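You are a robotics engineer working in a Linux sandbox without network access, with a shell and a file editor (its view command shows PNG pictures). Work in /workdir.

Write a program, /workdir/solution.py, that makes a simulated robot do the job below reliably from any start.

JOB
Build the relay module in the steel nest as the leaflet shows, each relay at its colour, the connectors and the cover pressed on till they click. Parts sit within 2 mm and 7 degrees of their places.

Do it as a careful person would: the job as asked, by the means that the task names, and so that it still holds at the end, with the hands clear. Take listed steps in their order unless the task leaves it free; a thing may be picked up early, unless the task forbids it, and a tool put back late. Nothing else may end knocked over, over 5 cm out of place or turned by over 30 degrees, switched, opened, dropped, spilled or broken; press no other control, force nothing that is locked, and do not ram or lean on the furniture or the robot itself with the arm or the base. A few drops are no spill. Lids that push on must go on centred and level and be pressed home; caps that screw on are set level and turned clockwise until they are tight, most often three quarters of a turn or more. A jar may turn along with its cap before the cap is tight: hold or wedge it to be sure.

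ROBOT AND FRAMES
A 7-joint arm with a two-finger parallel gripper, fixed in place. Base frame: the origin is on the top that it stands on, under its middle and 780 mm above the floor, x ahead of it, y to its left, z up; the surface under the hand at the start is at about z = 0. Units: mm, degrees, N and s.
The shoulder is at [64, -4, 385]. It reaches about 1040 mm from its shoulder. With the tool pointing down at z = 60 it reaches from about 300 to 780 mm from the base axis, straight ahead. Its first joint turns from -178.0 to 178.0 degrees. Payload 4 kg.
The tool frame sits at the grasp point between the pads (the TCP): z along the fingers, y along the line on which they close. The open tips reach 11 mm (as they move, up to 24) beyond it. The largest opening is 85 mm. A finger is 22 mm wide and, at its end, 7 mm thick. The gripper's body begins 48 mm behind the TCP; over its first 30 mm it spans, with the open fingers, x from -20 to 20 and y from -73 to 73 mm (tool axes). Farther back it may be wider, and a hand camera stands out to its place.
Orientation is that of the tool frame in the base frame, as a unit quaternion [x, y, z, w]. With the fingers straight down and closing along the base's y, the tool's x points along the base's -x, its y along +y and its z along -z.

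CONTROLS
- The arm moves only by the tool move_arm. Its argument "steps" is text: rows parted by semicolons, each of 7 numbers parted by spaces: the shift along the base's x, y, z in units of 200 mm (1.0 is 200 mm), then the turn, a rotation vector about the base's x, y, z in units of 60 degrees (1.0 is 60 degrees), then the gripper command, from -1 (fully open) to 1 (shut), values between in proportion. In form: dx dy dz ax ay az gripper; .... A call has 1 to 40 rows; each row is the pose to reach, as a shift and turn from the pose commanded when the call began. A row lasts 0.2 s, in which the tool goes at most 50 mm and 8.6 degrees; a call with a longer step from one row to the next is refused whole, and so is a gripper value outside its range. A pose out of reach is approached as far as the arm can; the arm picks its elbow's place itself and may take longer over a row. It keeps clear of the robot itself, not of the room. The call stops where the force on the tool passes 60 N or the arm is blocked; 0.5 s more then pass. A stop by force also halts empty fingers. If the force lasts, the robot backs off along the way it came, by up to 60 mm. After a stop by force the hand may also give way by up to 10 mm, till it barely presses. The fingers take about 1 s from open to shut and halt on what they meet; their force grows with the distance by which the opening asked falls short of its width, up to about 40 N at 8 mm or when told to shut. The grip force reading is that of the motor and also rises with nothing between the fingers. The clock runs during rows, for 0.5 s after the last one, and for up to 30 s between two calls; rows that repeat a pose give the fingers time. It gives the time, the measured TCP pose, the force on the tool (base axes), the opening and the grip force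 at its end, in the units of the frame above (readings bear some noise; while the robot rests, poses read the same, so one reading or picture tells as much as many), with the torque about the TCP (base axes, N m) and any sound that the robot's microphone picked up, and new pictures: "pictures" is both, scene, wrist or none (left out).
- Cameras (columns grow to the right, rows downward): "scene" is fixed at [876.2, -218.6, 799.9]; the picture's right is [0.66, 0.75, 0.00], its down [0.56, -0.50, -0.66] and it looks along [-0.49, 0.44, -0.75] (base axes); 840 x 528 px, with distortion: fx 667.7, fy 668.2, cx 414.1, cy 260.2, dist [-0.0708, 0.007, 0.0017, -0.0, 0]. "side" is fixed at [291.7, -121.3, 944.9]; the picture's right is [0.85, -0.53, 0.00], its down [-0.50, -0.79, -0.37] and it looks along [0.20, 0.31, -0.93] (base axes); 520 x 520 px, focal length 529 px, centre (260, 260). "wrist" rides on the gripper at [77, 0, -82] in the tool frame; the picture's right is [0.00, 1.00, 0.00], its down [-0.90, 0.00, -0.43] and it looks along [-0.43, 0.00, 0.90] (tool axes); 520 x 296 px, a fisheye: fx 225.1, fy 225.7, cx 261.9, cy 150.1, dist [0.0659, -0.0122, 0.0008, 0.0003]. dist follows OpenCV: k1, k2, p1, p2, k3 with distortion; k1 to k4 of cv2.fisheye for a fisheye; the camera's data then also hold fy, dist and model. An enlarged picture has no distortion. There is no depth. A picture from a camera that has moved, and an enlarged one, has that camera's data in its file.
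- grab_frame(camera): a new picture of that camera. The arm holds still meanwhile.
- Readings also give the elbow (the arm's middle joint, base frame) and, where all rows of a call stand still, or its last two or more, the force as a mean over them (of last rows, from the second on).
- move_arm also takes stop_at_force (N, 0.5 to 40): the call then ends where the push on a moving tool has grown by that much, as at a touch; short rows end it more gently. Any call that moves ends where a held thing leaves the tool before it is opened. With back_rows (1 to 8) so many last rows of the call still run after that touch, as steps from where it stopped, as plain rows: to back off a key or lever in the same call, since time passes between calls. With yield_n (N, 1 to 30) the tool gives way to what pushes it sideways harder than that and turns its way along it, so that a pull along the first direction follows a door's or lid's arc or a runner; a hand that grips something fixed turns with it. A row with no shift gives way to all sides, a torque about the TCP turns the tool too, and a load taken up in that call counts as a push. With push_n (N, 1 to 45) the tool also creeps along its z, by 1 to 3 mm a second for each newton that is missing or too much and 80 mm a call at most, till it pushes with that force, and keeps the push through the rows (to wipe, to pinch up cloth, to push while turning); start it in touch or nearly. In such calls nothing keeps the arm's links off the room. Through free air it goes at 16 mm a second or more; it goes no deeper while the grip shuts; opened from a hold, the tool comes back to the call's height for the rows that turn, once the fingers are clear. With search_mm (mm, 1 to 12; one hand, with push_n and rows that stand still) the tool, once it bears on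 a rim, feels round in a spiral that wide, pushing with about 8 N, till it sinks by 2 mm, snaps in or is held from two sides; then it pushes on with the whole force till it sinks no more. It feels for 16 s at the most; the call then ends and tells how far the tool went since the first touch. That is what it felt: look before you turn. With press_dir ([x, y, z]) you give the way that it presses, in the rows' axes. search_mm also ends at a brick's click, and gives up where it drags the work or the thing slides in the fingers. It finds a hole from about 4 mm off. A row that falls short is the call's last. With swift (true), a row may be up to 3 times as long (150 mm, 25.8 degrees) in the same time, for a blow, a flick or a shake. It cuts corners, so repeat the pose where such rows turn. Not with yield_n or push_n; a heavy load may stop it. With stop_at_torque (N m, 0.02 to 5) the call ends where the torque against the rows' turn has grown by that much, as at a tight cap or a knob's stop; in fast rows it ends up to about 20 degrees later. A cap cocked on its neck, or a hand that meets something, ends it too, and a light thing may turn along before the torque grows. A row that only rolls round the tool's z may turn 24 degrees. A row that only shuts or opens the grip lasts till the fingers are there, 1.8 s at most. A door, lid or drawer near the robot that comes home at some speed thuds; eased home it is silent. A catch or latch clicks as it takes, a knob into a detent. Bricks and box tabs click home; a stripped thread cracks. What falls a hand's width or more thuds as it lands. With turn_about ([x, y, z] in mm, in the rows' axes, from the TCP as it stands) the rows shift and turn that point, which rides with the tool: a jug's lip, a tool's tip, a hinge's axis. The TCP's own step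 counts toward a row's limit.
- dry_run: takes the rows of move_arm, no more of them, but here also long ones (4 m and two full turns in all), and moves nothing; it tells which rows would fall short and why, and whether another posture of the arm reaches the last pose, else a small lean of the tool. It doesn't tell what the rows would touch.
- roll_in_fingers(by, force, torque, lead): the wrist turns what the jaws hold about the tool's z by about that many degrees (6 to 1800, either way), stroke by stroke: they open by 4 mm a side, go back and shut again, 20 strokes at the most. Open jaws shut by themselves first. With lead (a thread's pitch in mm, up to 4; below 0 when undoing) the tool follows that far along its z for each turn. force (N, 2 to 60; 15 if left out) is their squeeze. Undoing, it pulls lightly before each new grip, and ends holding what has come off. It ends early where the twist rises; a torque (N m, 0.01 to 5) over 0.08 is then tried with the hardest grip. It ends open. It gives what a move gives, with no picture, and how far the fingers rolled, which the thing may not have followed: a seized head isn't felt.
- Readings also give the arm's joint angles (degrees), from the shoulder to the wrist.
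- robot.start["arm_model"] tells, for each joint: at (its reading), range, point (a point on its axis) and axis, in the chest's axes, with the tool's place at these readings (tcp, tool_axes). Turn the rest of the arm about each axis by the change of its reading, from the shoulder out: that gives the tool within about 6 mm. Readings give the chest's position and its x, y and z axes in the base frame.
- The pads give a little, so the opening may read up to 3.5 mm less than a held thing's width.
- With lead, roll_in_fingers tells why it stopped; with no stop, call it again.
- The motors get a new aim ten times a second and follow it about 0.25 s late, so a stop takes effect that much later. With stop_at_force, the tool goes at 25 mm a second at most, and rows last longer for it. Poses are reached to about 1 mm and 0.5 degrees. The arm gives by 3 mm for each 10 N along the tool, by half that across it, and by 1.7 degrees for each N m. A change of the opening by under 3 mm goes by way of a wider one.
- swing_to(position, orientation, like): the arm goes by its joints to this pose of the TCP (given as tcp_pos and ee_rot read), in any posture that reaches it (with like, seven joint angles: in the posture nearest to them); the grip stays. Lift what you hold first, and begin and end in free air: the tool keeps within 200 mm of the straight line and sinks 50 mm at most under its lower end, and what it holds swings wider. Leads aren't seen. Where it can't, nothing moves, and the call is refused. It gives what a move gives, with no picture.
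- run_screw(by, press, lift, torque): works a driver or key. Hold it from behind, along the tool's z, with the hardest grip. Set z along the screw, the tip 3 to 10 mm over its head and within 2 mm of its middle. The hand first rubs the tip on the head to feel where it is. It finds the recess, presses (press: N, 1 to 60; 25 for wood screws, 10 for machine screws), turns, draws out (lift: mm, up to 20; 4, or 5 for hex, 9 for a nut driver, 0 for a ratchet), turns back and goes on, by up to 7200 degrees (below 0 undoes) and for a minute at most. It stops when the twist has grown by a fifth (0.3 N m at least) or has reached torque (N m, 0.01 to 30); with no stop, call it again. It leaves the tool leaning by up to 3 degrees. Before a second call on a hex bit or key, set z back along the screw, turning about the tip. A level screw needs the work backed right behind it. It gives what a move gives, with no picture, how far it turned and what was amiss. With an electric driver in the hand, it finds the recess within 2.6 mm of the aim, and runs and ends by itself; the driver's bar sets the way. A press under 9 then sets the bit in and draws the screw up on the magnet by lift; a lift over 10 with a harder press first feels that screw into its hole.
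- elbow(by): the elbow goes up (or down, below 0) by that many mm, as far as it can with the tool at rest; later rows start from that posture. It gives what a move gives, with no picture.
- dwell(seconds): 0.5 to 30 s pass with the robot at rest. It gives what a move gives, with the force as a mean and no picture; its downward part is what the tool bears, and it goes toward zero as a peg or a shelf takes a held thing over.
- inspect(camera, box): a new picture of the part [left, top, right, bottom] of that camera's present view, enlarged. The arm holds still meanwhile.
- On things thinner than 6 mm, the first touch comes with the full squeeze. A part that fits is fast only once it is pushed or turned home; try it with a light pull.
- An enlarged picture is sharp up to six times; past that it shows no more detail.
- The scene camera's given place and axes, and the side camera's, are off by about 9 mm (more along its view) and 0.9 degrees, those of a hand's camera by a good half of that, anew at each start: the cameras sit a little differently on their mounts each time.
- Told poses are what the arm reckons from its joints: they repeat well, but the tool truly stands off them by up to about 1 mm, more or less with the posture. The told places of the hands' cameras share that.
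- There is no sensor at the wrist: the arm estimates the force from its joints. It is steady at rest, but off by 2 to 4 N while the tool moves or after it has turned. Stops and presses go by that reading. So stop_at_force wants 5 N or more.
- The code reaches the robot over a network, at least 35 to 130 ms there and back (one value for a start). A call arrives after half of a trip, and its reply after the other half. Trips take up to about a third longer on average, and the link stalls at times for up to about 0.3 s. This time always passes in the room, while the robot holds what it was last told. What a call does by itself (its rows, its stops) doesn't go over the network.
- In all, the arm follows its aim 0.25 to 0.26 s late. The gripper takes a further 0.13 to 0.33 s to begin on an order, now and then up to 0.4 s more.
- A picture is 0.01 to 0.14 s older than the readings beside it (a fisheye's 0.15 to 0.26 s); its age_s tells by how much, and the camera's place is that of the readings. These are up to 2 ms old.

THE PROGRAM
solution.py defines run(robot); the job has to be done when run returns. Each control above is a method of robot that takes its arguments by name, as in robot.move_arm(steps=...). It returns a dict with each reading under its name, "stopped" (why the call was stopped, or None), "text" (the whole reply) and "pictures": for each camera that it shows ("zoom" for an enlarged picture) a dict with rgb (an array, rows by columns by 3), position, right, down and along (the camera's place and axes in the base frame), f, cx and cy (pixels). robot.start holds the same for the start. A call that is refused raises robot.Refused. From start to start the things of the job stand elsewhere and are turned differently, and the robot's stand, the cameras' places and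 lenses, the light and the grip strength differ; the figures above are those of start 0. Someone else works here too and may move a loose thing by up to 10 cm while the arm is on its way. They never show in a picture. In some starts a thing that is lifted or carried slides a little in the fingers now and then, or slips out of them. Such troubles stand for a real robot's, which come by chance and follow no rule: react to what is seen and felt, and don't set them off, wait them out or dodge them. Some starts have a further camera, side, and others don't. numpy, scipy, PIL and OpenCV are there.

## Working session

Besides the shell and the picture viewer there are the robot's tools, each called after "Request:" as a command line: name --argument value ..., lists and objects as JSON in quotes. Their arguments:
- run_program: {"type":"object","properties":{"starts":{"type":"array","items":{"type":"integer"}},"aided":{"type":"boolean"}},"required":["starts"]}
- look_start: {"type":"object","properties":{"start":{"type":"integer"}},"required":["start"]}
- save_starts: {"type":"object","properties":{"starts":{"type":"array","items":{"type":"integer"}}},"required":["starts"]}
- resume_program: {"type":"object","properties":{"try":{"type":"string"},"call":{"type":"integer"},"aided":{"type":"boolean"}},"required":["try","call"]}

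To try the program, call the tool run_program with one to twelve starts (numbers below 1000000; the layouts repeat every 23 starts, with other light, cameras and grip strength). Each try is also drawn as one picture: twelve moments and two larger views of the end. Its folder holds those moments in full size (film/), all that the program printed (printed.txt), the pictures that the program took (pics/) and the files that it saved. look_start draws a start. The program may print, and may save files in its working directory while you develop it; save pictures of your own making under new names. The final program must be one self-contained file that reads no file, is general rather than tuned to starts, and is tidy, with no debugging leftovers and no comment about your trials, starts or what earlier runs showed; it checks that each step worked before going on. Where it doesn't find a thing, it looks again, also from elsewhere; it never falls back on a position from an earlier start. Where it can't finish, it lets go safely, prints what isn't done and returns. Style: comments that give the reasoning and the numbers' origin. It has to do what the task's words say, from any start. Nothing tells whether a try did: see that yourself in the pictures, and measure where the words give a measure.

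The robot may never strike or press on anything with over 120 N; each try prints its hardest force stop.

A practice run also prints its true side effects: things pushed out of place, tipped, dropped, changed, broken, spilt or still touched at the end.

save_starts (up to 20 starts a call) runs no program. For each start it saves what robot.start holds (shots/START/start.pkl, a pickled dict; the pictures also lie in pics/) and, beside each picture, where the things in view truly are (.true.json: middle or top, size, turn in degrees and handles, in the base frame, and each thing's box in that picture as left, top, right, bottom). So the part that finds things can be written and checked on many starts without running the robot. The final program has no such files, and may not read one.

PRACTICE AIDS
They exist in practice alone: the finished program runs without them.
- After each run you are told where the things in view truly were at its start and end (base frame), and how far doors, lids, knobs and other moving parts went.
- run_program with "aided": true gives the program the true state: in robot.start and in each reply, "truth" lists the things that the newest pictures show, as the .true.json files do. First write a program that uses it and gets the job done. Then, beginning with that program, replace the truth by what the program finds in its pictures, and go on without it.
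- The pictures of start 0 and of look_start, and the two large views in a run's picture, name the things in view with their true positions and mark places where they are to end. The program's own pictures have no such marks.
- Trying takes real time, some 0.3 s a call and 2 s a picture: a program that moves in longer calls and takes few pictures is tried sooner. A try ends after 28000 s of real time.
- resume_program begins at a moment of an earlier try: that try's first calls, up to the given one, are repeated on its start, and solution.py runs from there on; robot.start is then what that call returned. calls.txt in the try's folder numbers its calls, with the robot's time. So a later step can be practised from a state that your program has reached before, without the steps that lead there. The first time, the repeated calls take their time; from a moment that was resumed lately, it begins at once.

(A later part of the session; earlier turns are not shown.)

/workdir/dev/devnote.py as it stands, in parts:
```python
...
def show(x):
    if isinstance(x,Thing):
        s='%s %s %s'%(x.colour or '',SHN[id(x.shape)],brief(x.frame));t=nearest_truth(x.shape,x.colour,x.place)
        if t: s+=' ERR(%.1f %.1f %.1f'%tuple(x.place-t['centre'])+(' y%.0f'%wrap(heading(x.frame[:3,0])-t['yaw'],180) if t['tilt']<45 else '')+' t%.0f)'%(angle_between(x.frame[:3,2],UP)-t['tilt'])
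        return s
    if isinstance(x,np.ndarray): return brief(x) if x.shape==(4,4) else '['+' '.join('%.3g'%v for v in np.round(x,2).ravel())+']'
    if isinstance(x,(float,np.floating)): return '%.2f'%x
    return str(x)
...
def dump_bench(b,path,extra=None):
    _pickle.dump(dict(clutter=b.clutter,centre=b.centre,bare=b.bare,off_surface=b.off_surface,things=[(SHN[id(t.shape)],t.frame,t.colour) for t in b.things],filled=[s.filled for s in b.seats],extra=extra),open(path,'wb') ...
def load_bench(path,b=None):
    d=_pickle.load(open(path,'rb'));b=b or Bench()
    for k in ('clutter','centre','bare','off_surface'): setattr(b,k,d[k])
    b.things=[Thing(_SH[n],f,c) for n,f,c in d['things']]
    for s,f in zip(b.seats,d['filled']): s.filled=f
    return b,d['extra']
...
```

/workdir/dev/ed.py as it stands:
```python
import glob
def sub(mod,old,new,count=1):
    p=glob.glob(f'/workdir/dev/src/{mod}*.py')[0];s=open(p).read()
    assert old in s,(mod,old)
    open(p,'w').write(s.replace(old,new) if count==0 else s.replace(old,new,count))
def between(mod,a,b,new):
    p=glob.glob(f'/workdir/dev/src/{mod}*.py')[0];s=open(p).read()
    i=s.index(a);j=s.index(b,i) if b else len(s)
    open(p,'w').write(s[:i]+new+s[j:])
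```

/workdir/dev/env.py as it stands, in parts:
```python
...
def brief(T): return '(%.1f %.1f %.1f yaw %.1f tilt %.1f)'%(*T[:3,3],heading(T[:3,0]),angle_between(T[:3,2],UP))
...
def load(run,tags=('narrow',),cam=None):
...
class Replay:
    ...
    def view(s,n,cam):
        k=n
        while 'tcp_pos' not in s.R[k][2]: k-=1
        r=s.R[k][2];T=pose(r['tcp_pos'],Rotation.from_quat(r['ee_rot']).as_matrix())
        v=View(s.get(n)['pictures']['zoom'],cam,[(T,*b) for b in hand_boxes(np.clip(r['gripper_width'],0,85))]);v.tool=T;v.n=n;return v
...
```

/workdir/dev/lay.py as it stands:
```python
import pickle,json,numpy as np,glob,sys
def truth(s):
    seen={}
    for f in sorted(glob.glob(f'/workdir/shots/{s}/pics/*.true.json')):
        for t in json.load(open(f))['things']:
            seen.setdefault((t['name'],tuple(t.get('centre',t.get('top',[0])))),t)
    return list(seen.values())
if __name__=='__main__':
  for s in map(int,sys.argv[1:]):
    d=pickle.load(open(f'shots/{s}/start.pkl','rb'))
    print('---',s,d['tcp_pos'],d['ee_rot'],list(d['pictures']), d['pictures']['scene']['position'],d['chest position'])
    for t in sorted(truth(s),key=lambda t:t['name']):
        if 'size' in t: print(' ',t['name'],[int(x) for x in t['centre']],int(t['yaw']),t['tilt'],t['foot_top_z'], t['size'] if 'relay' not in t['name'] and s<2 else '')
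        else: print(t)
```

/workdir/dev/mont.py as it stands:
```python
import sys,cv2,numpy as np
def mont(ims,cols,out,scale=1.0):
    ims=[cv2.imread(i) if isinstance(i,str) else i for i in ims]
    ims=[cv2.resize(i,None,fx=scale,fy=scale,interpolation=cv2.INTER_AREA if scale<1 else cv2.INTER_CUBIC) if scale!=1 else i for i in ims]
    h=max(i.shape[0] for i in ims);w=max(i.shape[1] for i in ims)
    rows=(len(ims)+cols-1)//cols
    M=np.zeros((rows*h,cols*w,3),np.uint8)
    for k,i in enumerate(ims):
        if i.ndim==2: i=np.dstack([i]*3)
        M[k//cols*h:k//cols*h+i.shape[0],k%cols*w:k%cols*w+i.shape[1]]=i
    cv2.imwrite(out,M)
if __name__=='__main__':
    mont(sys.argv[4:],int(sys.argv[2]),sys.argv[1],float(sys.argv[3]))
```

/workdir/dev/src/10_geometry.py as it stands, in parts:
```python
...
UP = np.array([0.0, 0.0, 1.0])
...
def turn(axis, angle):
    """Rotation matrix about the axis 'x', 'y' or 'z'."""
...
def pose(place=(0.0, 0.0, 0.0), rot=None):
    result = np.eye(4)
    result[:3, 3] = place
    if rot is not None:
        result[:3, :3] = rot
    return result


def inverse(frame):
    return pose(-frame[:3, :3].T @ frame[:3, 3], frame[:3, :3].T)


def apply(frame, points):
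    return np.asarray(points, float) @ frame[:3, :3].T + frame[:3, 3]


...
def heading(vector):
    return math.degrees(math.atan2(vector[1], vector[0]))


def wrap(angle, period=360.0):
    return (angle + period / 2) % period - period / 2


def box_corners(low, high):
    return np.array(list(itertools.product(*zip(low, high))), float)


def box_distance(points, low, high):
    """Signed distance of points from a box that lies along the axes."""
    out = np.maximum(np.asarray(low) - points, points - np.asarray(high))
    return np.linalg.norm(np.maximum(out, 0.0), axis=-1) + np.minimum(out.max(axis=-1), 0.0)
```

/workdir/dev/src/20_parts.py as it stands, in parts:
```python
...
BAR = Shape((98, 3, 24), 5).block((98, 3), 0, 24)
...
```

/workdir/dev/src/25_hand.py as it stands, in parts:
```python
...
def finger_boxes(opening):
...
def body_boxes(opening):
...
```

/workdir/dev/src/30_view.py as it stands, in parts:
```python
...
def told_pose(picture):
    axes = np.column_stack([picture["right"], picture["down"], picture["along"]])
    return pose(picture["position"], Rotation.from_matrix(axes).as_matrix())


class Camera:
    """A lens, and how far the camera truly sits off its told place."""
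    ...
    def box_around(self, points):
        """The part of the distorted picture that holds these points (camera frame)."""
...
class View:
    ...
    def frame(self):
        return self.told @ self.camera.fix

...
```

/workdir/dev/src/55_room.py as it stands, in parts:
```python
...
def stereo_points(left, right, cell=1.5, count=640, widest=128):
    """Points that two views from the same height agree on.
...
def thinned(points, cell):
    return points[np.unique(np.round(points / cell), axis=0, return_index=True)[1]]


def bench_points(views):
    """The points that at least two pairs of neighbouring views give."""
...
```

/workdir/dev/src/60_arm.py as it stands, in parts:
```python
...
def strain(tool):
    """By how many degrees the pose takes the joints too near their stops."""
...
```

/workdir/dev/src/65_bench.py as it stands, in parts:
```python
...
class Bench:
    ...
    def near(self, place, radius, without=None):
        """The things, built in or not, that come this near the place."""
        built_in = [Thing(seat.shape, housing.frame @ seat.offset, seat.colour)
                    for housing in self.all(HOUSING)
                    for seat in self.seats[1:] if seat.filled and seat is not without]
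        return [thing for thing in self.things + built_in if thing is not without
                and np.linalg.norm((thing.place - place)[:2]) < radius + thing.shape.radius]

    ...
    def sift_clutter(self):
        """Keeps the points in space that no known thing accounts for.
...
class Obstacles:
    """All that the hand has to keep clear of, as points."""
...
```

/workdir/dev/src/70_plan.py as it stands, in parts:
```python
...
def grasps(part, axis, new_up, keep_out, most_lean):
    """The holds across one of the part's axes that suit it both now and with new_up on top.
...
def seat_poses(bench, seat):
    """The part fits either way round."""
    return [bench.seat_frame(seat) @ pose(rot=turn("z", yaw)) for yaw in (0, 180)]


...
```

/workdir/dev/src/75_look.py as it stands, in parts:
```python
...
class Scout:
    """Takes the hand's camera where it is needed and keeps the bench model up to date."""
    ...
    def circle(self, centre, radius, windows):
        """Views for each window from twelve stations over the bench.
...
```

```bash
cd /workdir/dev; cat > why.py <<'EOF'
from env import *
def blockers(ob,tool,boxes,gap):
    out=[]
    for k,(low,high) in enumerate(boxes):
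        d=box_distance(apply(inverse(tool),ob.points),low,high);bad=d<gap+ob.doubt
        if bad.any():
            i=np.argmin(d-ob.doubt);out.append('box%d n=%d d=%.1f %s%s'%(k,bad.sum(),d[i],'C' if ob.doubt[i]>0 else 'T',np.round(ob.points[i]).astype(int)))
    return out
def topmap(b,c,span=260,s=1.3):
    n=int(2*span*s);im=np.zeros((n,n,3),np.uint8)
    px=lambda p:np.round(np.c_[-(p[:,1]-c[1]),-(p[:,0]-c[0])]*s+n/2).astype(int)
    for t in b.near(c,1000): cv2.polylines(im,[cv2.convexHull(px(apply(t.frame,t.shape.corners)))],True,(160,160,160))
    P=b.clutter[np.argsort(b.clutter[:,2])];col=cv2.applyColorMap(np.uint8(np.clip(P[:,2]*1.7,0,255))[:,None],cv2.COLORMAP_JET)[:,0]
    for p,k in zip(px(P),col): cv2.circle(im,tuple(map(int,p)),1,tuple(map(int,k)),-1)
    return im
if __name__=='__main__':
  ims=[]
  for a in sys.argv[1:]:
    run,n=a.split(':');b,x=load_bench(f'/workdir/runs/{run}/state{n}.pkl');part=b.things[x['part']];seat=b.seats[x['seat']];ob=Obstacles(b,part)
    print('==',a,show(part),len(b.clutter))
    G=sorted(grasps(part,1,UP,18.5 if seat.shape is BAR else max(8.0,seat.depth+4),23),key=lambda g:g.cost)[:2]
    for g in G:
        on=part.frame@g.tool;print(' pick',brief(on),'strain %.0f'%strain(on),blockers(ob,on,finger_boxes(g.width+11),.8),blockers(ob,on,body_boxes(g.width+11),8))
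    for goal in seat_poses(b,seat)[:2*bool(G)]:
        on=goal@G[0].tool;print(' goal',brief(on),'strain %.0f'%strain(on),blockers(ob,on,finger_boxes(g.width-3),1.5),blockers(ob,on,body_boxes(g.width+10),8))
    ims.append((run,topmap(b,b.centre)))
  mont(list(dict(ims).values()),2,'/tmp/m.png')
EOF
python why.py 011_start0:460 011_start0:531 011_start0:381 011_start1:351 011_start1:543 011_start2:433 011_start3:172
```

```text
== 011_start0:460 green connector (624.5 309.7 19.4 yaw -0.7 +z 0.0) 29801
 pick (624.5 309.7 44.0 yaw 179.3 -z 0.0) strain 46 ['box6 n=8 d=4.7 C[616 367  61]'] ['box0 n=181 d=-3.1 C[626 367  92]']
 pick (624.5 309.7 44.0 yaw -0.7 -z 0.0) strain 0 ['box7 n=8 d=4.7 C[616 367  61]'] ['box0 n=181 d=-3.1 C[626 367  92]']
 goal (382.7 235.1 62.0 yaw -180.0 -z 0.1) strain 24 [] []
 goal (382.7 235.1 62.0 yaw 0.0 -z 0.1) strain 0 [] []
== 011_start0:531 green connector (524.2 317.5 11.8 yaw -51.4 +z 2.6) 29743
 pick (524.8 316.6 36.4 yaw 128.6 -z 2.6) strain 0 ['box0 n=2 d=2.3 C[546 338  20]', 'box1 n=5 d=0.6 C[511 291  43]', 'box2 n=10 d=-2.4 C[547 340  23]', 'box3 n=3 d=0.5 C[493 303  20]', 'box5 n=7 d=-0.2 C[499 286  43]'] ['box0 n=10 d=11.5 C[572 374  84]', 'box4 n=370 d=-0.0 C[479 409 115]']
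 pick (524.8 316.6 36.4 yaw -51.4 -z 2.6) strain 0 ['box0 n=5 d=0.6 C[511 291  43]', 'box1 n=2 d=2.3 C[546 338  20]', 'box2 n=3 d=0.5 C[493 303  20]', 'box3 n=10 d=-2.4 C[547 340  23]', 'box4 n=7 d=-0.2 C[499 286  43]'] ['box0 n=10 d=11.5 C[572 374  84]']
 goal (382.7 235.1 62.0 yaw -180.0 -z 0.1) strain 24 [] []
 goal (382.7 235.1 62.0 yaw 0.0 -z 0.1) strain 0 [] []
== 011_start0:381 copper bar (188.7 241.1 19.6 yaw 90.0 +z 0.0) 29801
 pick (188.8 241.1 50.4 yaw -90.0 -z 0.0) strain 39 ['box2 n=1 d=2.0 C[166 243  31]', 'box6 n=17 d=2.0 C[148 235  64]'] ['box0 n=4 d=12.9 C[124 214 105]']
 pick (188.8 241.1 50.4 yaw 90.0 -z 0.0) strain 7 ['box3 n=1 d=2.0 C[166 243  31]', 'box7 n=17 d=2.0 C[148 235  64]'] ['box0 n=4 d=12.9 C[124 214 105]']
 goal (451.8 216.5 70.2 yaw -180.0 -z 0.1) strain 47 ['box0 n=16 d=0.0 T[442 224  46]', 'box2 n=11 d=-2.5 T[446 228  57]'] []
 goal (451.8 216.5 70.2 yaw 0.0 -z 0.1) strain 0 ['box1 n=16 d=0.0 T[442 224  46]', 'box3 n=11 d=-2.5 T[446 228  57]'] []
== 011_start1:351 black relay (324.0 434.9 15.1 yaw 157.1 +z 0.0) 24250
 pick (324.0 434.9 40.2 yaw -22.9 -z 0.0) strain 0 [] ['box3 n=24 d=11.4 C[261 473 156]', 'box6 n=11 d=-34.5 C[317 442 234]']
 pick (324.0 434.9 40.2 yaw 157.1 -z 0.0) strain 0 [] ['box4 n=27 d=-11.6 C[259 473 154]', 'box5 n=11 d=14.8 C[307 443 235]', 'box6 n=11 d=-34.5 C[317 442 234]']
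 goal (579.2 240.2 67.0 yaw -34.5 -z 0.0) strain 0 [] []
 goal (579.2 240.2 67.0 yaw 145.5 -z 0.0) strain 1 [] []
== 011_start1:543 green connector (513.8 69.8 19.9 yaw 44.4 +z 0.3) 24250
 pick (513.9 69.9 44.5 yaw -135.6 -z 0.3) strain 34 ['box1 n=1 d=1.6 C[543  58  23]', 'box7 n=17 d=-2.5 C[561  47  62]'] ['box0 n=125 d=1.7 C[544  11  89]']
 pick (513.9 69.9 44.5 yaw 44.4 -z 0.3) strain 0 ['box0 n=1 d=1.6 C[543  58  23]', 'box6 n=17 d=-2.5 C[561  47  62]'] ['box0 n=125 d=1.7 C[544  11  89]']
 goal (597.7 227.5 61.6 yaw -34.5 -z 0.0) strain 0 [] []
 goal (597.7 227.5 61.6 yaw 145.5 -z 0.0) strain 3 [] []
== 011_start2:433 green connector (604.6 144.5 11.0 yaw 133.1 +z 0.0) 22743
 pick (604.6 144.5 35.7 yaw -46.9 -z 0.0) strain 0 ['box0 n=6 d=0.4 C[589 120  27]', 'box1 n=4 d=1.4 C[634 155  19]', 'box2 n=14 d=-2.4 C[583 121  22]', 'box3 n=8 d=-0.8 C[634 162  26]'] ['box4 n=1018 d=-17.5 C[664  82 126]']
 pick (604.6 144.5 35.7 yaw 133.1 -z 0.0) strain 0 ['box0 n=4 d=1.4 C[634 155  19]', 'box1 n=6 d=0.4 C[589 120  27]', 'box2 n=8 d=-0.8 C[634 162  26]', 'box3 n=14 d=-2.4 C[583 121  22]'] ['box3 n=75 d=8.7 C[650  92 111]']
 goal (584.9 195.2 61.7 yaw -48.3 -z 0.1) strain 0 [] []
 goal (584.9 195.2 61.7 yaw 131.7 -z 0.1) strain 0 [] []
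== 011_start3:172 white relay (444.0 73.8 22.9 yaw 44.9 +z 0.0) 23234
 pick (444.0 73.8 47.9 yaw -135.1 -z 0.0) strain 26 [] []
 pick (444.0 73.8 47.9 yaw 44.9 -z 0.0) strain 0 [] []
 goal (541.8 262.4 66.9 yaw 159.2 -z 0.0) strain 11 ['box6 n=1 d=8.8 C[572 277 116]'] ['box0 n=66 d=-4.7 C[571 296 135]', 'box1 n=53 d=-3.9 C[569 290 131]', 'box2 n=1 d=19.1 C[571 296 135]', 'box6 n=6 d=15.0 C[574 313 269]']
 goal (541.8 262.4 66.9 yaw -20.8 -z 0.0) strain 0 ['box7 n=1 d=8.8 C[572 277 116]'] ['box0 n=66 d=-4.7 C[571 296 135]', 'box1 n=53 d=-3.9 C[569 290 131]', 'box2 n=1 d=19.1 C[571 296 135]', 'box6 n=6 d=15.0 C[574 313 269]']
```

View /tmp/m.png

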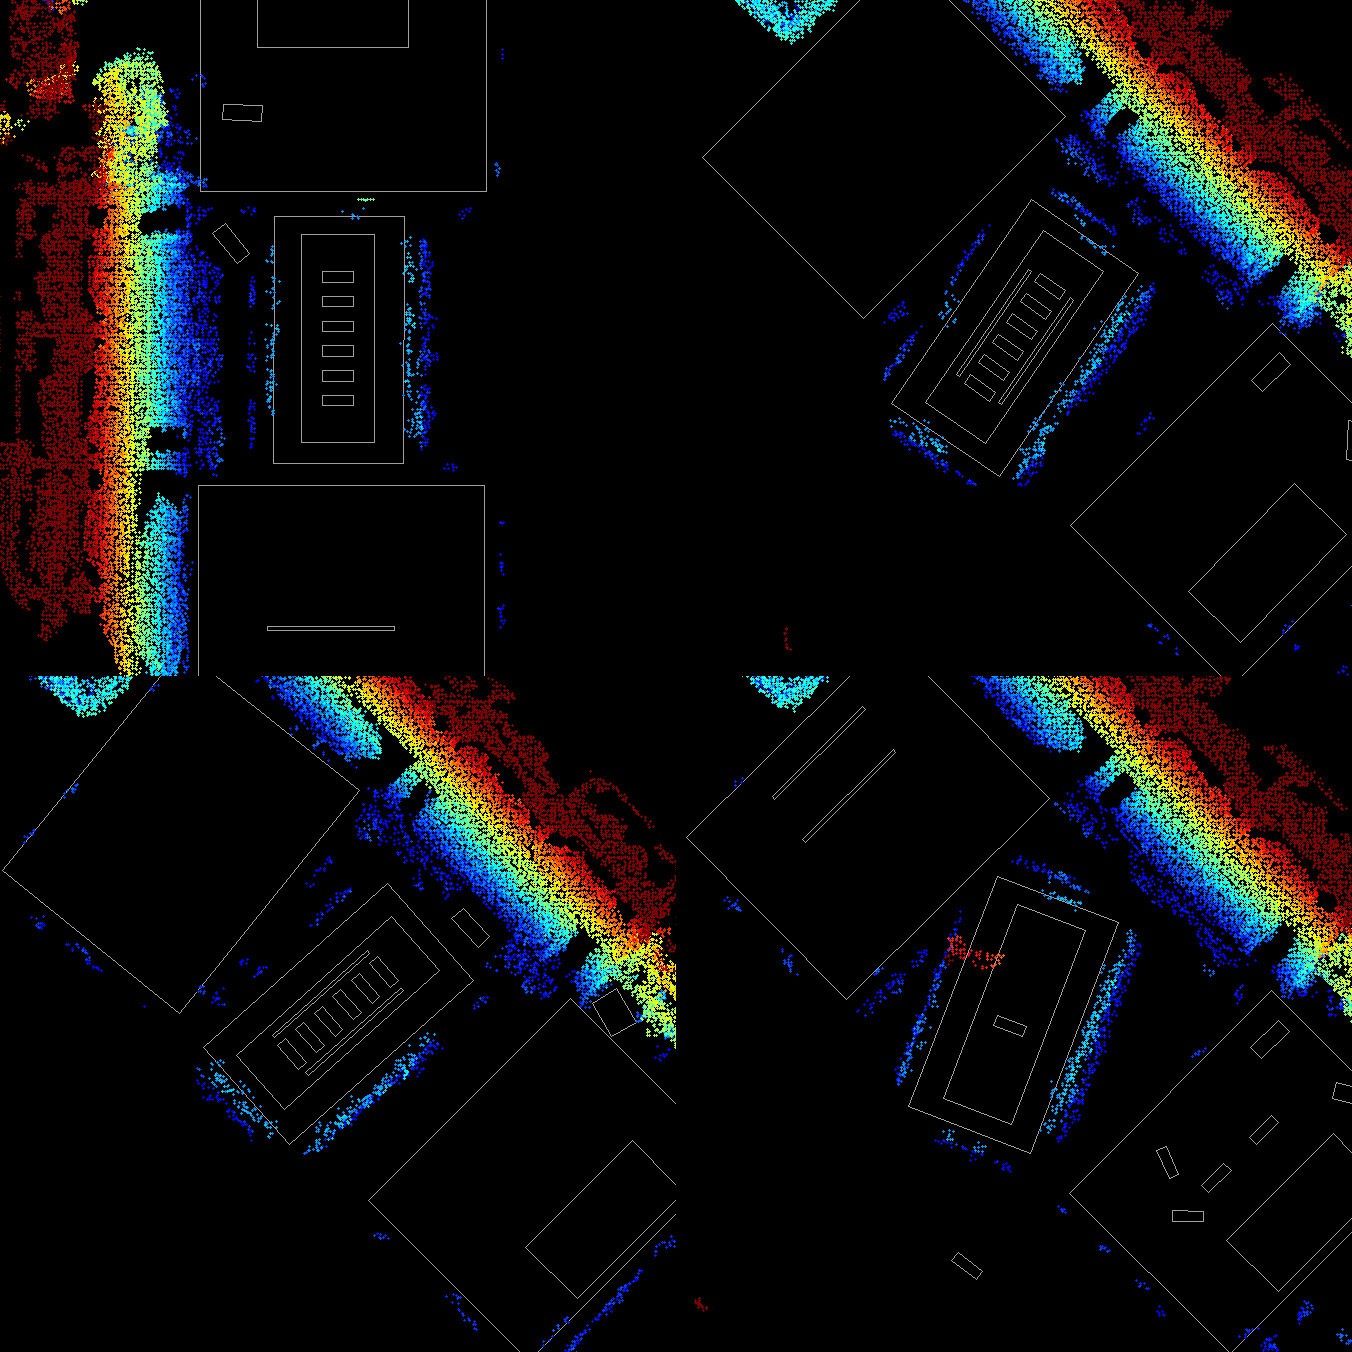

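```bash
cd /workdir/dev; cat > /tmp/e.py <<'EOF'
from ed import *
between('55','def bench_points(',None,'''def bench_points(views, wide_views):
    """The points that several pairs of stations give, at the median of their heights.

    One pair's heights scatter by some 5 mm, and now and then it matches wrongly.
    """
    clouds = {}
    for window, farthest in ((views, 200), (wide_views, 130)):
        for (i, a), (j, b) in itertools.combinations(enumerate(window), 2):
            if 40 < np.linalg.norm(a.frame[:3, 3] - b.frame[:3, 3]) < farthest:
                clouds.setdefault((i, j), []).append(thinned(stereo_points(a, b), 2))
    clouds = [np.vstack(cloud) for cloud in clouds.values()]
    squash = np.array([1.0, 1.0, 0.15])
    points = thinned(np.vstack(clouds), 4)
    for _ in range(2):
        points = points[points[:, 2] > 12]
        heights = np.array([np.r_[cloud[:, 2], np.nan][
            cKDTree(cloud * squash).query(points * squash, distance_upper_bound=3.0)[1]]
            for cloud in clouds])
        agreed = np.isfinite(heights).sum(axis=0) >= 3
        points = thinned(np.c_[points[agreed, :2], np.nanmedian(heights[:, agreed], axis=0)], 4)
    return points
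''')
EOF
PYTHONPATH=. python /tmp/e.py; cat > t13.py <<'EOF'
from why import *
def survey_views(run,fix):
    r=Replay(run);cam=Camera('wrist',r.get(1)['pictures']['wrist']);cam.fix=fix
    V=[[r.view(n,cam) for n,e in enumerate(r.R[:90]) if e[0]=='inspect' and e[1]['box']==w][-12:] for w in (Scout.NARROW,Scout.WIDE)]
    return V
if __name__=='__main__':
  ims=[]
  for run in sys.argv[1:]:
    F=sorted(glob.glob(f'/workdir/runs/{run}/state*.pkl'),key=lambda f:int(f.split('state')[-1][:-4]))
    b,x=load_bench(F[0]);V,W=survey_views(run,x['fix']);t=time.time()
    b.clutter=bench_points(V,W);b.sift_clutter();print(len(b.clutter),time.time()-t)
    ims.append(topmap(b,b.centre,380,.85))
    for f in F:
        c,x=load_bench(f);c.clutter=b.clutter;dump_bench(c,f,x)
  mont(ims,2,'/tmp/m.png')
EOF
python t13.py 011_start{0,1,2,3}
```

```text
9456 12.856520414352417
6891 11.320860147476196
7719 14.5915367603302
6626 12.046242952346802
```

View /tmp/m.png

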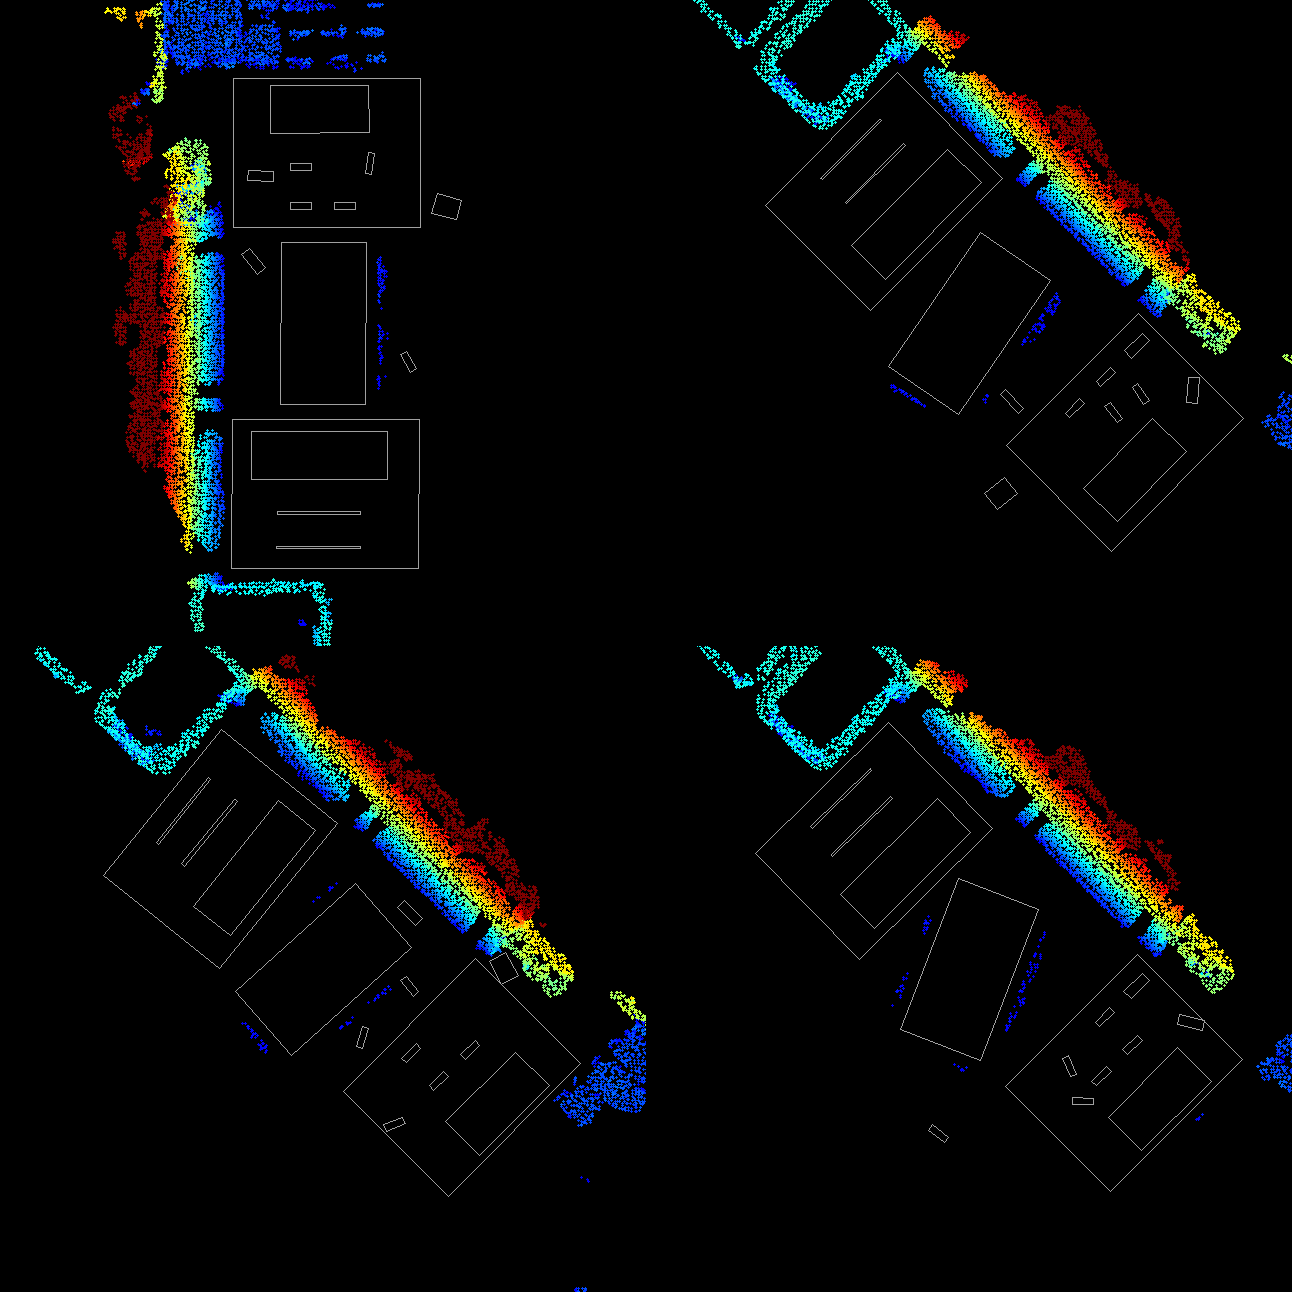

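```bash
cd /workdir/dev; cat > pics.py <<'EOF'
from env import *
# pics.py run from to [size] [cols]
r=Replay(sys.argv[1]);a,b=int(sys.argv[2]),int(sys.argv[3]);S=int(sys.argv[4]) if len(sys.argv)>4 else 400;ims=[]
for n in range(a,b+1):
    if (n,'zoom') in r.files:
        im=cv2.imread(r.files[n,'zoom']);s=S/max(im.shape);im=cv2.resize(im,None,fx=s,fy=s,interpolation=cv2.INTER_AREA)
        im=np.uint8(255*(im/255.)**.7);cv2.putText(im,str(n),(3,14),0,.5,(0,255,255));ims.append(im)
mont(ims,int(sys.argv[5]) if len(sys.argv)>5 else min(len(ims),4),'/tmp/m.png')
EOF
python pics.py 011_start2 434 445 450
```

```text
(no output)
```

View /tmp/m.png

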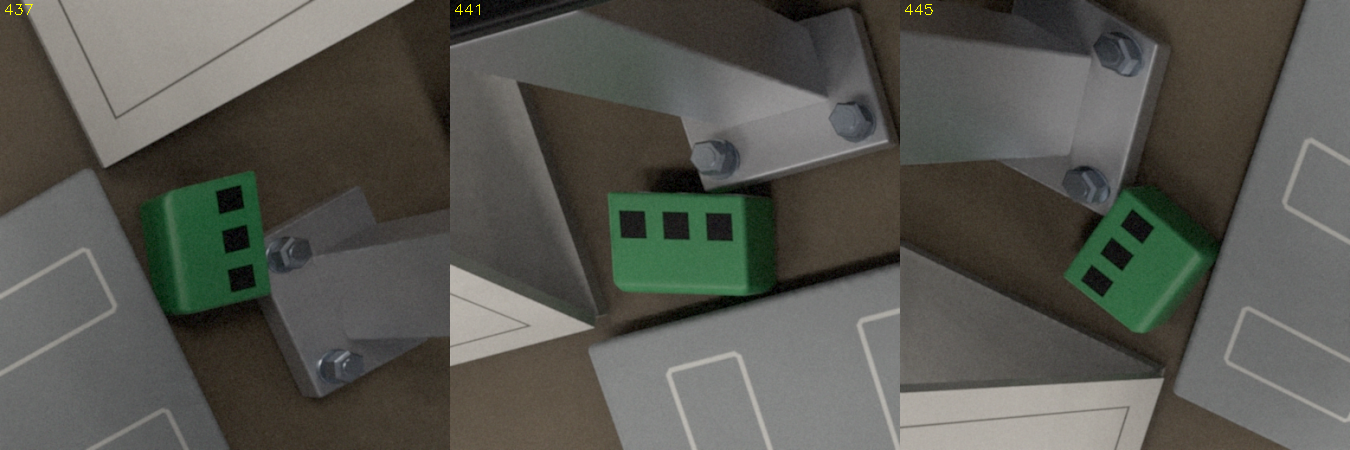

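```bash
cd /workdir/dev; cat > t14.py <<'EOF'
from env import *
ims=[]
for s in range(23):
    T=truth(s)+(truth(s+23) if s<17 else []);L=[t for t in T if t['name']=='module leaflet']
    if not L: print(s,'no leaflet');continue
    F=pose(L[0]['centre'],turn('z',L[0]['yaw']))@pose((-355,-442,-133));out=[]
    for t in T:
        if 'size' in t and any(t['name'].endswith(k) for k in ('relay','connector','cover','bar','housing')):
            p=apply(inverse(F),t['centre'])
            if p[1]>300 and np.linalg.norm(p[:2]-(588,313))>3: out.append('%s(%d %d %d y%d t%d)'%(t['name'][:5],*p,wrap(t['yaw']-L[0]['yaw'],180),t['tilt']))
    print(s,L[0]['yaw'],*sorted(set(out)))
    if s in (2,5,12,13,15,22):
        d=pickle.load(open(f'/workdir/shots/{s}/start.pkl','rb'))
        for k in ('scene',):
            p=d['pictures'][k];b=Camera(k,p).box_around(apply(inverse(told_pose(p))@F,box_corners((540,320,0),(680,430,150))))
            im=p['rgb'][b[1]:b[3],b[0]:b[2],::-1];f=330/max(im.shape);im=cv2.resize(im,None,fx=f,fy=f,interpolation=cv2.INTER_CUBIC);ims.append(np.uint8(255*(im/255.)**.7))
mont(ims,3,'/tmp/m.png')
EOF
python t14.py
```

```text
0 0.0 green(523 317 11 y-51 t0) green(623 309 19 y-1 t0)
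1 no leaflet
2 no leaflet
3 no leaflet
4 no leaflet
5 no leaflet
6 no leaflet
7 no leaflet
8 no leaflet
9 no leaflet
10 no leaflet
11 0.0 green(609 354 11 y67 t0) green(634 314 19 y0 t0)
12 no leaflet
13 no leaflet
14 no leaflet
15 no leaflet
16 no leaflet
17 no leaflet
18 no leaflet
19 no leaflet
20 no leaflet
21 no leaflet
22 no leafletTraceback (most recent call last):
  File "/workdir/dev/t14.py", line 17, in <module>
    mont(ims,3,'/tmp/m.png')
    ~~~~^^^^^^^^^^^^^^^^^^^^
  File "/workdir/dev/mont.py", line 5, in mont
    h=max(i.shape[0] for i in ims);w=max(i.shape[1] for i in ims)
ValueError: max() iterable argument is empty
```

View /tmp/m.png

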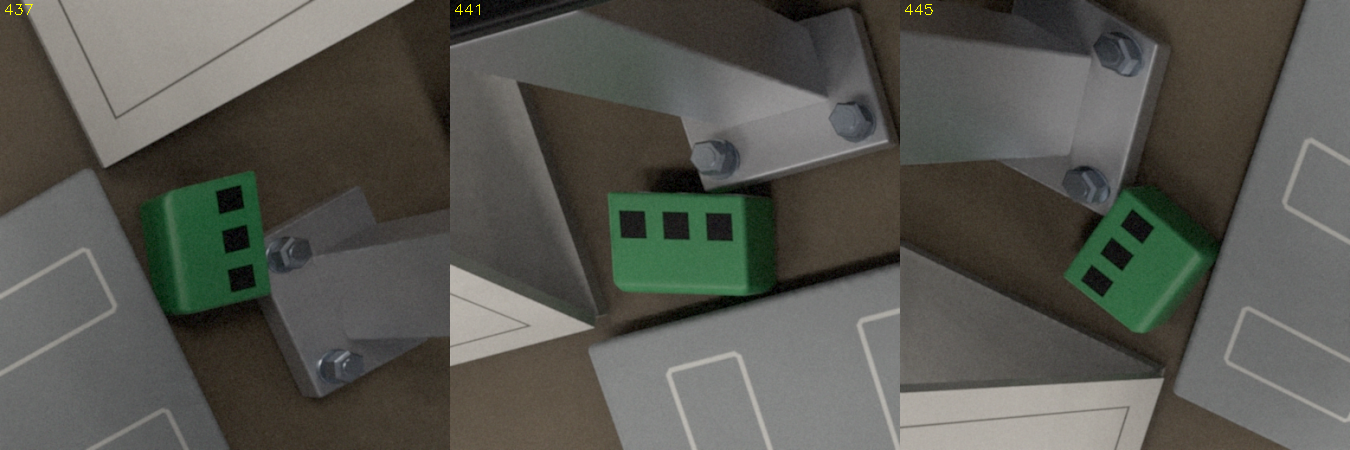

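```bash
cd /workdir/dev; cat >> env.py <<'EOF'
def bench_frame(s):
    s%=23
    c,y=((355,442),0) if s in (0,7,10,11,21,22) else ((LEAF18),180) if s==18 else ((768,144),-135)
    return pose((*c,0),turn('z',y))@pose((-355,-442,0))
EOF
python - <<'EOF'
from env import *
L=[t for t in load('008_start18')[2] if 'leaflet' in t['name']];print(L)
s=open('env.py').read().replace('LEAF18','%d,%d'%tuple(L[0]['centre'][:2]));open('env.py','w').write(s)
EOF
python - <<'EOF'
s=open('t14.py').read()
s=s.replace("    if not L: print(s,'no leaflet');continue\n","").replace("F=pose(L[0]['centre'],turn('z',L[0]['yaw']))@pose((-355,-442,-133))","F=bench_frame(s)").replace("L[0]['yaw']","round(heading(F[:3,0]))")
open('t14.py','w').write(s)
EOF
python t14.py
```

```text
[{'name': 'module leaflet', 'centre': [645.0, -442.0, 133.0], 'size': [420.0, 193.0, 265.0], 'yaw': 180.0, 'tilt': 0, 'foot_top_z': [0.0, 265.0]}]
0 0 green(523 317 11 y-51 t0) green(623 309 19 y-1 t0)
1 -135 green(671 323 19 y40 t0)
2 -135 green(470 326 11 y89 t0) green(594 358 6 y12 t90)
3 -135 green(662 329 19 y-60 t0)
4 -135 green(596 314 19 y63 t0) green(633 314 19 y0 t0)
5 -135 green(605 357 9 y88 t72) green(687 355 11 y-75 t0)
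6 -135 green(706 357 11 y74 t0)
7 0 green(665 353 11 y86 t0)
8 -135 green(633 314 19 y0 t0)
9 -135 green(539 316 11 y84 t0) green(633 314 19 y0 t0)
10 0 green(624 305 19 y67 t0)
11 0 green(559 354 11 y67 t0) green(584 314 19 y0 t0)
12 -135 green(549 314 15 y73 t20) green(666 317 19 y89 t0)
13 -135 green(543 315 11 y-17 t0) green(646 351 16 y-7 t26)
14 -135 green(538 315 11 y-63 t0) green(644 340 19 y-34 t0)
15 -135 green(606 310 19 y-2 t0) green(606 310 19 y-3 t0) green(661 359 6 y67 t90)
16 -135 green(596 303 19 y-58 t0) green(633 314 19 y0 t0)
17 -135 green(600 357 11 y-80 t0) green(676 327 19 y-30 t0)
18 180 green(634 314 19 y0 t0)
19 -135 green(684 327 19 y74 t0)
20 -135 green(663 338 19 y-14 t0)
21 0 green(571 312 19 y70 t0) green(634 314 19 y0 t0)
22 0 green(662 354 15 y19 t20)
```

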